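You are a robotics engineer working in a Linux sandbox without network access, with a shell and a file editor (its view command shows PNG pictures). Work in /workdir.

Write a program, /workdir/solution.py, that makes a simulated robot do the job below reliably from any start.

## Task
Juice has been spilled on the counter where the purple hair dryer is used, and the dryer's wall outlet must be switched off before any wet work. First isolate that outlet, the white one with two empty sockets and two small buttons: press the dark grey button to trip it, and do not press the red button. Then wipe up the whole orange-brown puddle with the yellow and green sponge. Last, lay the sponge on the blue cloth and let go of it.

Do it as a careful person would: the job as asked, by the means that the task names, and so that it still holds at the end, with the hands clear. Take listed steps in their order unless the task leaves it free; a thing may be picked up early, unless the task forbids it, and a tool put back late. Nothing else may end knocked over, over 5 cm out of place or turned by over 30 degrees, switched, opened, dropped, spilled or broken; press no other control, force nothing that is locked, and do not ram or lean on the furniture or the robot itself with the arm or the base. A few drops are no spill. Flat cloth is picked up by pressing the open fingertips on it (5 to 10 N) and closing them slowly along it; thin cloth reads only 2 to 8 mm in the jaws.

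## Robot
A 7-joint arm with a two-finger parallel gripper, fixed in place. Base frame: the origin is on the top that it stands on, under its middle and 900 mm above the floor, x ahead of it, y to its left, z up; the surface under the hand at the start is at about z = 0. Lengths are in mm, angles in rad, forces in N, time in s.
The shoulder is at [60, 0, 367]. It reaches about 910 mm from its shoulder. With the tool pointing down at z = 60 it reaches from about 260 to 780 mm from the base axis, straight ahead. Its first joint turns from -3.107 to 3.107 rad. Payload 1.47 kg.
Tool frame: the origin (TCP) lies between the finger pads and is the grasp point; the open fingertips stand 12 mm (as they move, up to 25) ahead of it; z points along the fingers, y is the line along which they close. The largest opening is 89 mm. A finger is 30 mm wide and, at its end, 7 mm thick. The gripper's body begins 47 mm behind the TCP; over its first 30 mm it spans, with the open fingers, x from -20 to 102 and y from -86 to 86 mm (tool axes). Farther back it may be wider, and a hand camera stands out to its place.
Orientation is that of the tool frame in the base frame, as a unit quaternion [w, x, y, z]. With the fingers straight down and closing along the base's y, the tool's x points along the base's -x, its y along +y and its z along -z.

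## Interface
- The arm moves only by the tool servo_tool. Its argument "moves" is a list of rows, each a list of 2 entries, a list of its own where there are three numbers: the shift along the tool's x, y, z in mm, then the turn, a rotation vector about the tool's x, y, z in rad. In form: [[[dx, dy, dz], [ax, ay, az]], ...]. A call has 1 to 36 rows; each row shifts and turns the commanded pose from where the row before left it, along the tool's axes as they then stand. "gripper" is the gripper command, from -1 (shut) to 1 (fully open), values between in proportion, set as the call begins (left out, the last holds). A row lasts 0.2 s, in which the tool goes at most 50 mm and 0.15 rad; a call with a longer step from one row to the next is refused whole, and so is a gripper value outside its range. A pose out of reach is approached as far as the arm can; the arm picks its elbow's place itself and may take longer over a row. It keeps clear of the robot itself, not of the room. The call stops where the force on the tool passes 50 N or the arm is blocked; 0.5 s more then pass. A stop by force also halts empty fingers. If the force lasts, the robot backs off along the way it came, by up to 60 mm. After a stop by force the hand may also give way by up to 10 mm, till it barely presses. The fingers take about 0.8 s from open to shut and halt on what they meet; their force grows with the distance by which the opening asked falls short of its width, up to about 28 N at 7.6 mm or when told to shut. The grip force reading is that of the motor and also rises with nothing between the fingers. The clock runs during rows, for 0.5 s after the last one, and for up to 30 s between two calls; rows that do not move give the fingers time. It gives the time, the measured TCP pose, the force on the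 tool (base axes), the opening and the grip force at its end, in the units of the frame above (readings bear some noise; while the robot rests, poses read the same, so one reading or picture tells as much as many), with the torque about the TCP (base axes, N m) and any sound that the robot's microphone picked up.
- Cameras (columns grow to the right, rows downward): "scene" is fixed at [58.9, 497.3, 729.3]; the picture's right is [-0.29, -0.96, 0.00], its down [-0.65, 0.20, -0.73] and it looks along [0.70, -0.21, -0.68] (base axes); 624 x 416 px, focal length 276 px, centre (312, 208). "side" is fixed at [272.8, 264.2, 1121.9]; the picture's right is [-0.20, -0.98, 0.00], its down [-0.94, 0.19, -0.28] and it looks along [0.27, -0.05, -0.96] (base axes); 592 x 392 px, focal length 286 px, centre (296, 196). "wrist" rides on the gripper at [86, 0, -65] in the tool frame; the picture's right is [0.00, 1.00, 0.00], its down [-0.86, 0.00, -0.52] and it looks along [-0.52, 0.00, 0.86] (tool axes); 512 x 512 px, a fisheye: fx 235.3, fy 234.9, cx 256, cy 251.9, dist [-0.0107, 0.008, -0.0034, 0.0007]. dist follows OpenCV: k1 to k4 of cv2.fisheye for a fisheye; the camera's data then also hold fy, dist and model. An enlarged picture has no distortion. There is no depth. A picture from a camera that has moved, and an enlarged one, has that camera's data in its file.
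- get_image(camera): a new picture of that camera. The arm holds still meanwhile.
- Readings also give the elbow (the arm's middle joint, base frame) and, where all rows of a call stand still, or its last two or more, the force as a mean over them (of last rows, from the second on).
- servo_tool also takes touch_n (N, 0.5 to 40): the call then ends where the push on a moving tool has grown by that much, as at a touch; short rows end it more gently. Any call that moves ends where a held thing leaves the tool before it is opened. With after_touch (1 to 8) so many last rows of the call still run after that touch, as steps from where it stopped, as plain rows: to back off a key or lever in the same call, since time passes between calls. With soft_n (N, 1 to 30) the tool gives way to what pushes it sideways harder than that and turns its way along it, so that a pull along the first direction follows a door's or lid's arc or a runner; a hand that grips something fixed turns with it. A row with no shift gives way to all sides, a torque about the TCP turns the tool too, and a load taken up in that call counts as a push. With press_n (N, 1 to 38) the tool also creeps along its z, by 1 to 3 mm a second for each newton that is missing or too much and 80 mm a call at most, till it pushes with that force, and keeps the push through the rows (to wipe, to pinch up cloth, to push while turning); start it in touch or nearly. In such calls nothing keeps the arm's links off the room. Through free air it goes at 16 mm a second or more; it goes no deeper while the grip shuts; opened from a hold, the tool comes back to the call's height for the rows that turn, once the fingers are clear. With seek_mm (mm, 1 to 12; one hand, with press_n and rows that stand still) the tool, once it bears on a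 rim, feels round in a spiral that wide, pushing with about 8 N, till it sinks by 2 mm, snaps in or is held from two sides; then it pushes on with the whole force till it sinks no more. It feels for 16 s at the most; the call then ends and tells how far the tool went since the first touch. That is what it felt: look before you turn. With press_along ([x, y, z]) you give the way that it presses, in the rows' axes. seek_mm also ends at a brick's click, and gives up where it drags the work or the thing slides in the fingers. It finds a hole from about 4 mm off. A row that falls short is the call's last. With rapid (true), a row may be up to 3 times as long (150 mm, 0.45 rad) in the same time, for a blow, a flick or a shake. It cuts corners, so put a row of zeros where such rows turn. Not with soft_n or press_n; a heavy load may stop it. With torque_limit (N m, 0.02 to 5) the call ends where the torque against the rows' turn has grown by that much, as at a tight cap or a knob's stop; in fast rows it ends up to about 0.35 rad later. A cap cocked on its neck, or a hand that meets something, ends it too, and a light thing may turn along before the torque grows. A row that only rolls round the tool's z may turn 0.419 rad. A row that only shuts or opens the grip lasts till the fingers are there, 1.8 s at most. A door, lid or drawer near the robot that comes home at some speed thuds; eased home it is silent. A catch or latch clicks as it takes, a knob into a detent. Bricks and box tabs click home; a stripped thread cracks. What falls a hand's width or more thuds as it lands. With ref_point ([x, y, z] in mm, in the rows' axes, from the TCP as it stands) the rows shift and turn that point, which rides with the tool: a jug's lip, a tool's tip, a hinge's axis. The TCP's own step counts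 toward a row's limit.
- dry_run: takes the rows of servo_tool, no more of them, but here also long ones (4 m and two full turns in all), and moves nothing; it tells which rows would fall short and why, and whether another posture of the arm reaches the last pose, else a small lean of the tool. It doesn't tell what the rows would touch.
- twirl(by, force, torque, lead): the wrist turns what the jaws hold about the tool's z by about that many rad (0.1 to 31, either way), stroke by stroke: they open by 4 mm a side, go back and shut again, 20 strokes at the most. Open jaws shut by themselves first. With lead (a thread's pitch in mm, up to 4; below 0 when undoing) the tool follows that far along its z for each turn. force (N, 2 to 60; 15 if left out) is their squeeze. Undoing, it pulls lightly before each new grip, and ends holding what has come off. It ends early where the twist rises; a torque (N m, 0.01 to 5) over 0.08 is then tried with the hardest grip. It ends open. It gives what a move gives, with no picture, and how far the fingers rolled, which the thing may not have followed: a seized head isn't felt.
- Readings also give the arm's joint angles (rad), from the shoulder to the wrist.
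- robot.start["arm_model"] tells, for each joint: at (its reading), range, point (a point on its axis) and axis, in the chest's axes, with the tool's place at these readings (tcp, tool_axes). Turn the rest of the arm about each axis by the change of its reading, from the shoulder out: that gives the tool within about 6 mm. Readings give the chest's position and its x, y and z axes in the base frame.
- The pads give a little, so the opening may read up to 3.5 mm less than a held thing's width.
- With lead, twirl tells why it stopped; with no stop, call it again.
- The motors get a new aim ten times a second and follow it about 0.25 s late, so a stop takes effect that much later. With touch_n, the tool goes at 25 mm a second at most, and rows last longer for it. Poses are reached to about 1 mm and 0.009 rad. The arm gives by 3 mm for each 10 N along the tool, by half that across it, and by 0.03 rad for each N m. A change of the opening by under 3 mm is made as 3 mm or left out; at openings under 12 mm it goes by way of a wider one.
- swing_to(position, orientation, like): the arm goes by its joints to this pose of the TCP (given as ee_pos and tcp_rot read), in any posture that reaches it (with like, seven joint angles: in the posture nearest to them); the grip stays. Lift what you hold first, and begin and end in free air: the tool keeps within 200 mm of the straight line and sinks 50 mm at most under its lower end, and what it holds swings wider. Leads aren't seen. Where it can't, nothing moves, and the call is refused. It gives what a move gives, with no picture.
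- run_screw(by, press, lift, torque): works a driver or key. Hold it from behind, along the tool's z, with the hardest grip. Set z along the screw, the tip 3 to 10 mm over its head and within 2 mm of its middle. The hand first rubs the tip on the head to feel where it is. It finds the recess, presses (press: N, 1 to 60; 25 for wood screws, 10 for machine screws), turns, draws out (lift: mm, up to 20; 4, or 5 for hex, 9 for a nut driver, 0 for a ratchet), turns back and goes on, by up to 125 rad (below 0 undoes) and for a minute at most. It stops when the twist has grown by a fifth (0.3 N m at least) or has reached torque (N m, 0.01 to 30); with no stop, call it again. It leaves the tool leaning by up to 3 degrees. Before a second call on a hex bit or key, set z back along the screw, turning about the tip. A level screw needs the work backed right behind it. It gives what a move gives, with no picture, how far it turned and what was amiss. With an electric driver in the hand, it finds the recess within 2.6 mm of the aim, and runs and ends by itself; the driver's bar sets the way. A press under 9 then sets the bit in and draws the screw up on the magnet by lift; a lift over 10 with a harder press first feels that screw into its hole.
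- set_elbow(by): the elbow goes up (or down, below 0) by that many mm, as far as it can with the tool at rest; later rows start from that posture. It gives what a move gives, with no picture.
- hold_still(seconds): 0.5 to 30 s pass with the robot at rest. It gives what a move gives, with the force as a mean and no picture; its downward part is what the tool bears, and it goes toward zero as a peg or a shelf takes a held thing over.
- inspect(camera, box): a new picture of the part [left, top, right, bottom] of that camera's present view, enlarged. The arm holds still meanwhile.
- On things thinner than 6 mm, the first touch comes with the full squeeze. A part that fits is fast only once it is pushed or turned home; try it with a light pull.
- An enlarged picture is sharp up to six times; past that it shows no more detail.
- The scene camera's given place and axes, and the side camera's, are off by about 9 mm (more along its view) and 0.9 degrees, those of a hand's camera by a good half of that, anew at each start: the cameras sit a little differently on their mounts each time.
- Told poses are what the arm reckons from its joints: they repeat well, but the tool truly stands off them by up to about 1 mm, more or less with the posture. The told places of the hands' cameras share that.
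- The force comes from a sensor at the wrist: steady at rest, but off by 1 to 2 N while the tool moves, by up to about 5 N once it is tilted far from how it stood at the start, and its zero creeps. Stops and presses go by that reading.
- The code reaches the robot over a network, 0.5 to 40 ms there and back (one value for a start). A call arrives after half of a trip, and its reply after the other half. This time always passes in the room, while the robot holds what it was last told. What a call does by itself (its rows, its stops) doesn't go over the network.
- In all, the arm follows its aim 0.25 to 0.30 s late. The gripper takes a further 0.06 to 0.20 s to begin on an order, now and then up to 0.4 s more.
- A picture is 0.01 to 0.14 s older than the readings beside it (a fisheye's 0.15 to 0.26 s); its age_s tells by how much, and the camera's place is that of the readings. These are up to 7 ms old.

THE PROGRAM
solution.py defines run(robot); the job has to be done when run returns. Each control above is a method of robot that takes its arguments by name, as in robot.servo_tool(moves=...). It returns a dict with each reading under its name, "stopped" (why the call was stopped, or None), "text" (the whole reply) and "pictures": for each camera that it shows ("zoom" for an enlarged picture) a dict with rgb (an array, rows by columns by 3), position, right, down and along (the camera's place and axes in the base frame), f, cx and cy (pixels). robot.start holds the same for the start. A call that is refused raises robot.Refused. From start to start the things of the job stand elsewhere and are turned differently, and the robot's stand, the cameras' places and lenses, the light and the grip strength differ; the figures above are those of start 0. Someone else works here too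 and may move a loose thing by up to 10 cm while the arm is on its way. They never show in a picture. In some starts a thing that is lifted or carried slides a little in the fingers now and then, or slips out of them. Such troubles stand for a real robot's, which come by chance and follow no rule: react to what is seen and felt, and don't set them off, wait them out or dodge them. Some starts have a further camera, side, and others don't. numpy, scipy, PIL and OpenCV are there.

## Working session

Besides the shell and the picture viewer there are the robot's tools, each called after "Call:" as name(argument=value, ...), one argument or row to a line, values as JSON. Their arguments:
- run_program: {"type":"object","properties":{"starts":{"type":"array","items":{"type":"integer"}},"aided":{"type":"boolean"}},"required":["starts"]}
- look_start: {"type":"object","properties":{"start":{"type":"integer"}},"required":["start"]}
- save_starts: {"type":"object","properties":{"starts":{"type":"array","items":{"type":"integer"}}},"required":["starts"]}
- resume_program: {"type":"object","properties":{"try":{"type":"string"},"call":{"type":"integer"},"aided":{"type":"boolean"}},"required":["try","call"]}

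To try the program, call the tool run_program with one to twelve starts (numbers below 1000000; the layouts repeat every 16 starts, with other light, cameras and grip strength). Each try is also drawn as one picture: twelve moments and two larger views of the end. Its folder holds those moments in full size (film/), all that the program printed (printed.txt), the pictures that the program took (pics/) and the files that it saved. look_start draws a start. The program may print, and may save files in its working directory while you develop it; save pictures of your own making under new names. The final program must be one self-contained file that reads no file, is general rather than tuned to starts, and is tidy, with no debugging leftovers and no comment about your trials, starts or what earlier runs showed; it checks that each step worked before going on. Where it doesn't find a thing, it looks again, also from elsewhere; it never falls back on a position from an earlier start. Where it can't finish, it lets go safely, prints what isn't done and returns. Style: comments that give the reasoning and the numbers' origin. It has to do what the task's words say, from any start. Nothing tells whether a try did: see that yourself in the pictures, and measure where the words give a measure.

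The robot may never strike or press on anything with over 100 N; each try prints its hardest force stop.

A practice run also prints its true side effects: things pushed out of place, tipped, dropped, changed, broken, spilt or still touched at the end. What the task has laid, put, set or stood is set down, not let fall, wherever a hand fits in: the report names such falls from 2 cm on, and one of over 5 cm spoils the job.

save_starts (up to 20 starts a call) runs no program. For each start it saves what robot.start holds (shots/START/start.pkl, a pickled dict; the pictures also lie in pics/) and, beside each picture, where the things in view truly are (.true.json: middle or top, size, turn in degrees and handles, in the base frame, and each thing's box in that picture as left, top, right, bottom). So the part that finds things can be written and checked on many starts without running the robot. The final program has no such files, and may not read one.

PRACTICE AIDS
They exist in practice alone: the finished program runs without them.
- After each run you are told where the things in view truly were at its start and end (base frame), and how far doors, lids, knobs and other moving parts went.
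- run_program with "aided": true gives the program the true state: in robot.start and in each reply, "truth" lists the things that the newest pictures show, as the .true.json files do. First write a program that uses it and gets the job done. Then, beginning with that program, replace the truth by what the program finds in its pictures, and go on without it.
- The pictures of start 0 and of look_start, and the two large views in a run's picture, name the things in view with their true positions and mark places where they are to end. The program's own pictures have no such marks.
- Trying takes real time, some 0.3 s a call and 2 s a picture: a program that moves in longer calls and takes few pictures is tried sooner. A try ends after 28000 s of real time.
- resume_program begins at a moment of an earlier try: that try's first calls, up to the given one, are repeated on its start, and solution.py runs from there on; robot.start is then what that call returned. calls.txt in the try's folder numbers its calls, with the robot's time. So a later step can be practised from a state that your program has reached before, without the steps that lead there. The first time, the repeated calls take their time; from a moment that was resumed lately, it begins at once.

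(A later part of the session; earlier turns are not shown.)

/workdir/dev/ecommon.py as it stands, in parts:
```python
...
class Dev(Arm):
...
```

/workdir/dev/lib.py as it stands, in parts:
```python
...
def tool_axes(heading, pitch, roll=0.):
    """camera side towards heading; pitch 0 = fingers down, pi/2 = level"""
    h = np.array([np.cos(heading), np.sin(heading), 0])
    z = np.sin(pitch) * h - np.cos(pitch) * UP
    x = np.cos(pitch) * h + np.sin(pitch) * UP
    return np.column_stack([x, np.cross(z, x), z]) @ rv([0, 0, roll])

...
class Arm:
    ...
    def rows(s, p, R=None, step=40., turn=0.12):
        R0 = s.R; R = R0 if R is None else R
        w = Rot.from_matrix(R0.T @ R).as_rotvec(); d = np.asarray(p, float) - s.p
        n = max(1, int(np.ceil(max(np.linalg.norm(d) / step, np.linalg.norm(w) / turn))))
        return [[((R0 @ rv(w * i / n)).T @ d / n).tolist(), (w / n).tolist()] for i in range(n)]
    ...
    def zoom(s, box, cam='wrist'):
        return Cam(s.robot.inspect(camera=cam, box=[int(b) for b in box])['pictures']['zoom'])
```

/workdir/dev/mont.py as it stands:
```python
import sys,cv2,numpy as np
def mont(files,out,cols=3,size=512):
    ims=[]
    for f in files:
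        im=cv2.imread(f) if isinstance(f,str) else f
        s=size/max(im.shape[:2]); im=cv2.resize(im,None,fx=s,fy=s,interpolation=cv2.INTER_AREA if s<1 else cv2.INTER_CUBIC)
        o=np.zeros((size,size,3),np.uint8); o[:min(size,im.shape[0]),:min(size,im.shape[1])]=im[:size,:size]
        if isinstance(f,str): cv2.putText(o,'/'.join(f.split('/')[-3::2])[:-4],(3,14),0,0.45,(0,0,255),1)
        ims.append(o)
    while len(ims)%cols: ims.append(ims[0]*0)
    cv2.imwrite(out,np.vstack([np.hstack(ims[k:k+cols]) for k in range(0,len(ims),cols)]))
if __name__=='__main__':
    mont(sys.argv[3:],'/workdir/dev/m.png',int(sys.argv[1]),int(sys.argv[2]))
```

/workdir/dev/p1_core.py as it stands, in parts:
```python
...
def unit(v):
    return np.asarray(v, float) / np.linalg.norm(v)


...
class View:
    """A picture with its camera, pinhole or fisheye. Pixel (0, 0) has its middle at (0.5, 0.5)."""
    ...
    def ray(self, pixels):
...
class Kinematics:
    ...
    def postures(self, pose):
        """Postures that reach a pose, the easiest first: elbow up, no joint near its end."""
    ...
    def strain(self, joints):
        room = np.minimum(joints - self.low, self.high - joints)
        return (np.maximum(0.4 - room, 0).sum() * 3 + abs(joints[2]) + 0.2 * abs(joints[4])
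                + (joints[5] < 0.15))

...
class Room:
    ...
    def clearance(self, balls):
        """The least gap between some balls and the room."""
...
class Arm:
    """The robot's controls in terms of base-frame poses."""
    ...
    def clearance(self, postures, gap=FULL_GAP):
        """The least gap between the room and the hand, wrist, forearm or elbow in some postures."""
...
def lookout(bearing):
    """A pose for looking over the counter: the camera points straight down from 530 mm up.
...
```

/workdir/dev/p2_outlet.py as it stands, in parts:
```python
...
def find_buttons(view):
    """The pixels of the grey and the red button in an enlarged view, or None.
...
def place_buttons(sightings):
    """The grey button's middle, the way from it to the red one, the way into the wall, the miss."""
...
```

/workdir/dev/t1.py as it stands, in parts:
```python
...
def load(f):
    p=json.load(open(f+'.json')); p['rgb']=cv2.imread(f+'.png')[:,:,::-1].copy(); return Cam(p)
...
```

```bash
cd /workdir/runs; cat 006_start10/calls.txt | tr '\n' ';'; ls 006_start10/pics/*.png | xargs -n1 basename | tr '\n' ' '; echo; ls 006_start2/pics/*.png | xargs -n1 basename | tr '\n' ' '; python3 ../dev/mont.py 5 330 $(ls 006_start10/pics/*.png | tail -n +4 | head -5) $(ls 006_start2/pics/*zoom.png | tail -9 | sed -n '1p;3p;5p;7p;9p')
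```

```text
1 3.5 s swing_to;2 4.5 s hold_still;3 4.5 s get_image;4 4.6 s inspect;5 4.7 s inspect;6 4.7 s inspect;7 4.8 s inspect;8 6.5 s swing_to;9 7.5 s hold_still;10 7.5 s get_image;11 7.6 s inspect;12 7.6 s inspect;13 7.7 s inspect;14 7.8 s inspect;15 9.8 s swing_to;16 10.8 s hold_still;17 10.8 s get_image;18 10.9 s inspect;19 10.9 s inspect;20 11.0 s inspect;21 11.0 s inspect;000_scene.png 000_side.png 000_wrist.png 003_wrist.png 004_zoom.png 005_zoom.png 006_zoom.png 007_zoom.png 011_wrist.png 012_zoom.png 013_zoom.png 014_zoom.png 015_zoom.png 018_wrist.png 019_zoom.png 020_zoom.png 021_zoom.png 022_zoom.png 
000_scene.png 000_side.png 000_wrist.png 003_wrist.png 004_zoom.png 008_wrist.png 009_zoom.png 013_zoom.png 015_wrist.png 016_zoom.png 017_zoom.png 020_wrist.png 021_zoom.png 022_zoom.png 026_wrist.png 027_zoom.png 028_zoom.png 031_wrist.png 032_zoom.png 033_zoom.png 034_wrist.png 
```

View /workdir/dev/m.png

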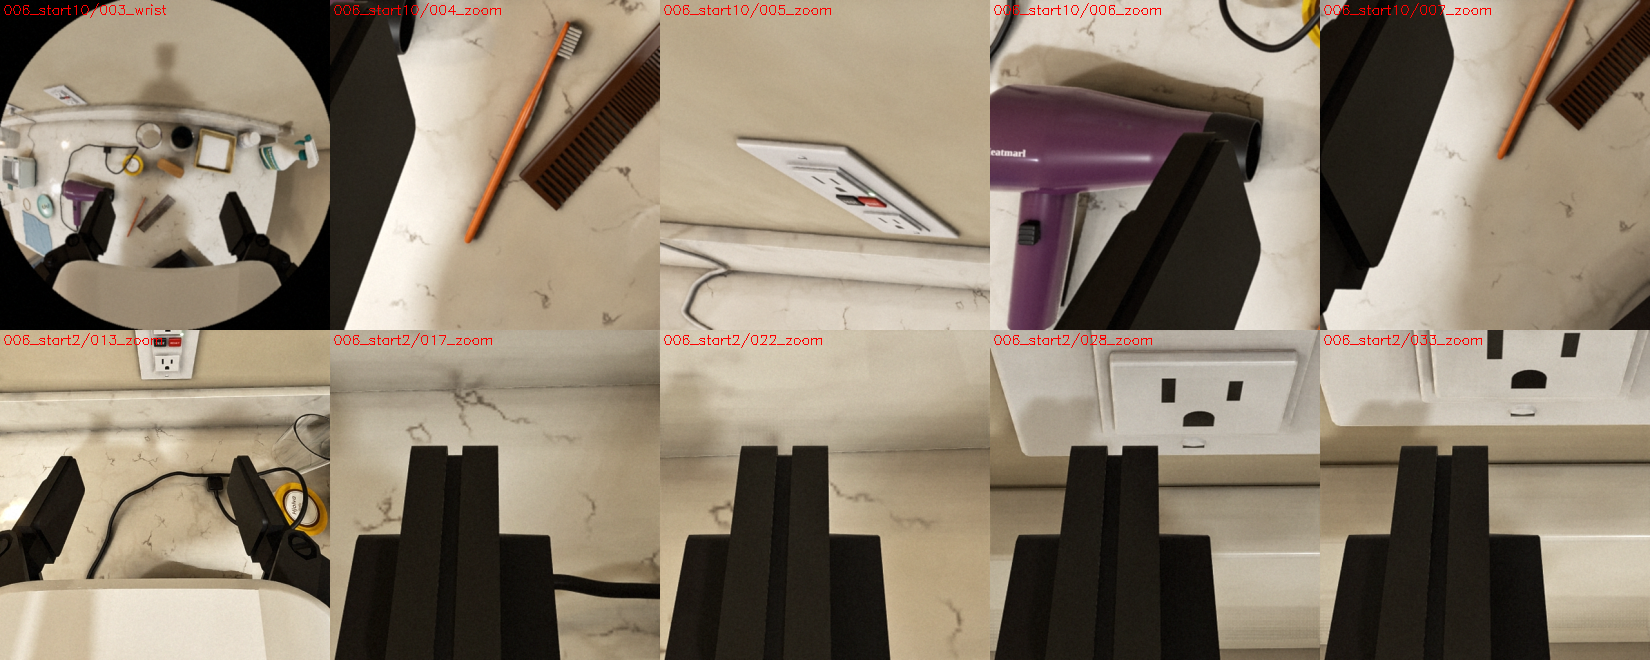

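```bash
cd /workdir; cat > dev/off.py <<'E'
import sys,json,pickle,glob,os,numpy as np,cv2
np.set_printoptions(precision=2,suppress=True,linewidth=200)
def src(*parts):
    ns={}; exec(compile(''.join(open(f'/workdir/dev/{p}.py').read() for p in parts),'main','exec'),ns); return ns
def pic(f):
    f=f.replace('.png',''); p=json.load(open(f+'.json')); p['rgb']=cv2.imread(f+'.png')[:,:,::-1].copy(); return p
def start(i): return pickle.load(open(f'/workdir/shots/{i}/start.pkl','rb'))
class Fake:
    def __init__(s,i): s.start=start(i)
E
cat > dev/t4.py <<'E'
from off import *
globals().update(src('p1_core','p2_outlet'))
a=Arm(Fake(10)); print(a.joints)
for b in (0,.7,-.7):
    for q in a.kinematics.postures(lookout(b))[:4]:
        print(b,q,round(a.kinematics.strain(q),2),np.array([a.clearance([w]) for w in np.linspace(a.joints,q,9)]).round())
# tip geometry
TR={0:[798.6,-106.6,207],2:[798.6,-106.6,207],4:[798.6,-106.6,207],1:[727.9,-106.6,207],6:[590.5,489,207],15:[590.5,439,207],11:[763.3,-142,207]}
for i,T in TR.items():
    D=f'/workdir/runs/006_start{i}/'; Z=sorted(glob.glob(D+'pics/*zoom.png'))[-8:]
    S=[]
    for f in Z[0::2]:
        v=View(pic(f)); S.append((v,*find_buttons(v)))
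    g,_,inw,miss=place_buttons(S)
    L=open(D+'printed.txt').read().split('pose ')[-1]; ee=np.array(eval(L[:L.index(']')+1])); w,x,y,z=eval(L[L.index(']')+2:L.rindex(']')+1]); R=Rotation.from_quat([x,y,z,w]).as_matrix()
    err=R.T@(np.array(T)-g)
    tv=[View(pic(f)) for f in Z[1::2]]; v=tv[-1]
    im=np.max([t.rgb.mean(2) for t in tv],0); lo=np.percentile(im,10); hi=np.percentile(im,70)
    m=im<(lo+hi)/2; lab,_=ndimage.label(m); m=lab==lab[-5,256]
    top=np.flatnonzero(m.sum(1)>40)[0]; rows=np.arange(top+8,top+60)
    l=np.polyfit(rows+.5,[np.flatnonzero(m[r])[0] for r in rows],1); r=np.polyfit(rows+.5,[np.flatnonzero(m[r])[-1]+1 for r in rows],1)
    d=v.ray([[np.polyval(l,top),top],[np.polyval(r,top),top]])@R; o=R.T@(v.origin-ee); ang=np.linalg.norm(d[0]-d[1]); mid=unit(d.sum(0))
    o2=o+err; dist=(25-o2[2])/mid[2]
    print(i,'err',err,'cam',o,'tip@z25',o2+dist*mid,'dist %.1f ang %.5f width %.2f'%(dist,ang,ang*dist),mid)
E
cd dev; python3 t4.py
```

```text
[-1.76 -0.83  1.13  2.14  0.73  1.47  2.25]
0 [ 0.   -0.68  0.    2.55  0.    0.72  0.  ] 0.0 [107. 106.  60.  17. -15. -19.   8.  46.  85.]
0 [ 0.28 -0.7  -0.23  2.55 -0.26  0.74  0.2 ] 0.29 [107.  98.  45.  -3. -26.  -2.  43.  91. 126.]
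0 [-0.28 -0.7   0.23  2.55  0.26  0.74 -0.2 ] 0.29 [107. 113.  75.  37.   4. -18. -18.   3.  33.]
0.7 [ 0.7  -0.68 -0.    2.55  0.    0.72  0.  ] 0.0 [107.  89.  27. -23. -21.  28.  78. 114. 126.]
0.7 [ 0.42 -0.7   0.23  2.55  0.26  0.74 -0.2 ] 0.29 [107.  97.  41.  -9. -33.  -5.  42.  75. 106.]
0.7 [ 0.98 -0.7  -0.23  2.55 -0.26  0.74  0.2 ] 0.29 [107.  82.  13. -33.  -0.  62. 110. 147. 126.]
-0.7 [-0.7  -0.68  0.    2.55 -0.    0.72  0.  ] 0.0 [107. 115.  92.  64.  37.  14.  -2.  -6.   3.]
-0.7 [-0.42 -0.7  -0.23  2.55 -0.26  0.74  0.2 ] 0.29 [107. 115.  78.  42.  10. -12. -13.   6.  35.]
-0.7 [-0.98 -0.7   0.23  2.55  0.26  0.74 -0.2 ] 0.29 [107. 114. 107.  85.  64.  44.  26.  12.   2.]
0 err [-0.57  0.98  0.23] cam [ 86.18   1.16 -65.08] tip@z25 [12.5  0.8 25. ] dist 115.8 ang 0.10913 width 12.64 [-0.63 -0.01  0.78]
2 err [ 8.35  5.47 -4.3 ] cam [ 85.83   1.06 -65.72] tip@z25 [13.86  0.88 25.  ] dist 124.5 ang 0.10144 width 12.63 [-0.64 -0.05  0.76]
4 err [0.78 0.84 4.79] cam [ 86.59  -1.18 -64.2 ] tip@z25 [11.52 -0.82 25.  ] dist 113.5 ang 0.11462 width 13.01 [-0.67 -0.    0.74]
1 err [ 3.45 -1.92 -2.5 ] cam [ 86.28  -1.1  -65.33] tip@z25 [12.6   0.68 25.  ] dist 120.7 ang 0.10602 width 12.80 [-0.64  0.03  0.77]
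6 err [ 3.06  1.21 -9.16] cam [ 86.61  -1.1  -64.54] tip@z25 [13.39  0.16 25.  ] dist 124.7 ang 0.10052 width 12.54 [-0.61  0.    0.79]
15 err [-1.9  -2.27 -0.52] cam [ 86.99   0.52 -63.29] tip@z25 [13.34  0.25 25.  ] dist 114.2 ang 0.11089 width 12.66 [-0.63  0.02  0.78]
11 err [ 0.79 -2.91 -1.14] cam [ 85.94   1.11 -65.68] tip@z25 [13.57  1.45 25.  ] dist 117.5 ang 0.10584 width 12.43 [-0.62  0.03  0.78]
```

```bash
cd /workdir; cat > dev/e5.py <<'E'
def run(robot):
    a = Dev(robot)
    def dry(tag, p, R):
        r = robot.dry_run(moves=a.rows(p, R, 60, .25)); print(tag, [k for k in r if k != 'text'], r['text'][:420])
    dry('ok', [400, 300, 100], tool_axes(.7, .6))
    dry('far', [700, 650, 40], tool_axes(.7, .6))
    dry('plate', [160, 180, 33], tool_axes(.7, 0))
E
cat dev/lib.py dev/ecommon.py dev/e5.py > solution.py
```

```text
(no output)
```

Call:
resume_program(
  try="runs/004_start0",
  call=41,
)

```text
start 0: the program ran to its end; ended at 35 s after 3 calls; force stops 0; side effects: sponge was laid on the spill, not wiped over it; picture: runs/007_start0/film.png
truly, at the start (base frame, mm): outlet test button middle [799.0, -107.0, 207.0], slid to -0.0 (shut 0.0, open 2.0); sponge middle [275.0, 210.0, 16.0]; blue cleaning cloth middle [622.0, 580.0, 3.0], its own corners [[638.0, 750.0, 9.0], [457.0, 604.0, 3.0], [608.0, 421.0, 5.0], [785.0, 566.0, 4.0]], 100% lying open; orange toothbrush middle [381.0, 6.0, 4.0], turned 20.0 degrees; comb middle [350.0, -60.0, 2.0], turned -83.0 degrees; hair dryer middle [523.0, 134.0, 32.0], turned -135.0 degrees
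truly, at the end (base frame, mm): sponge middle [275.0, 210.0, 16.0]; blue cleaning cloth middle [622.0, 580.0, 3.0], its own corners [[638.0, 750.0, 9.0], [457.0, 604.0, 3.0], [608.0, 421.0, 5.0], [785.0, 566.0, 4.0]], 100% lying open; dryer switch middle [561.0, 161.0, 57.0], slid to -0.0 (shut 0.0, open 12.0); hair dryer middle [523.0, 134.0, 32.0], turned -135.0 degrees; orange toothbrush middle [381.0, 6.0, 4.0], turned 20.0 degrees
truly, parts that move: outlet test button slides from 0 (shut) to 2 (open) mm: -0 at the start, -0 to -0 on the way, -0 at the end; dryer switch slides from 0 (shut) to 12 (open) mm: -0 at the start, -0 to -0 on the way, -0 at the end
ok ['stopped', 'every row is in reach', 'pictures'] every row is in reach
far ['stopped', 'would fall short', 'pictures'] would fall short: row 9, 10 (row 9: the arm is stretched; short by 28.0 mm and 0.0 rad; no clear posture reaches the last pose from here)
plate ['stopped', 'would fall short', 'pictures'] would fall short: row 7 (row 7: the arm would meet the robot's body; short by 42.0 mm and 0.052 rad; no clear posture reaches the last pose from here; it does with the tool turned by [-0.332, 0.401, 0.0] rad about the base axes)
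```

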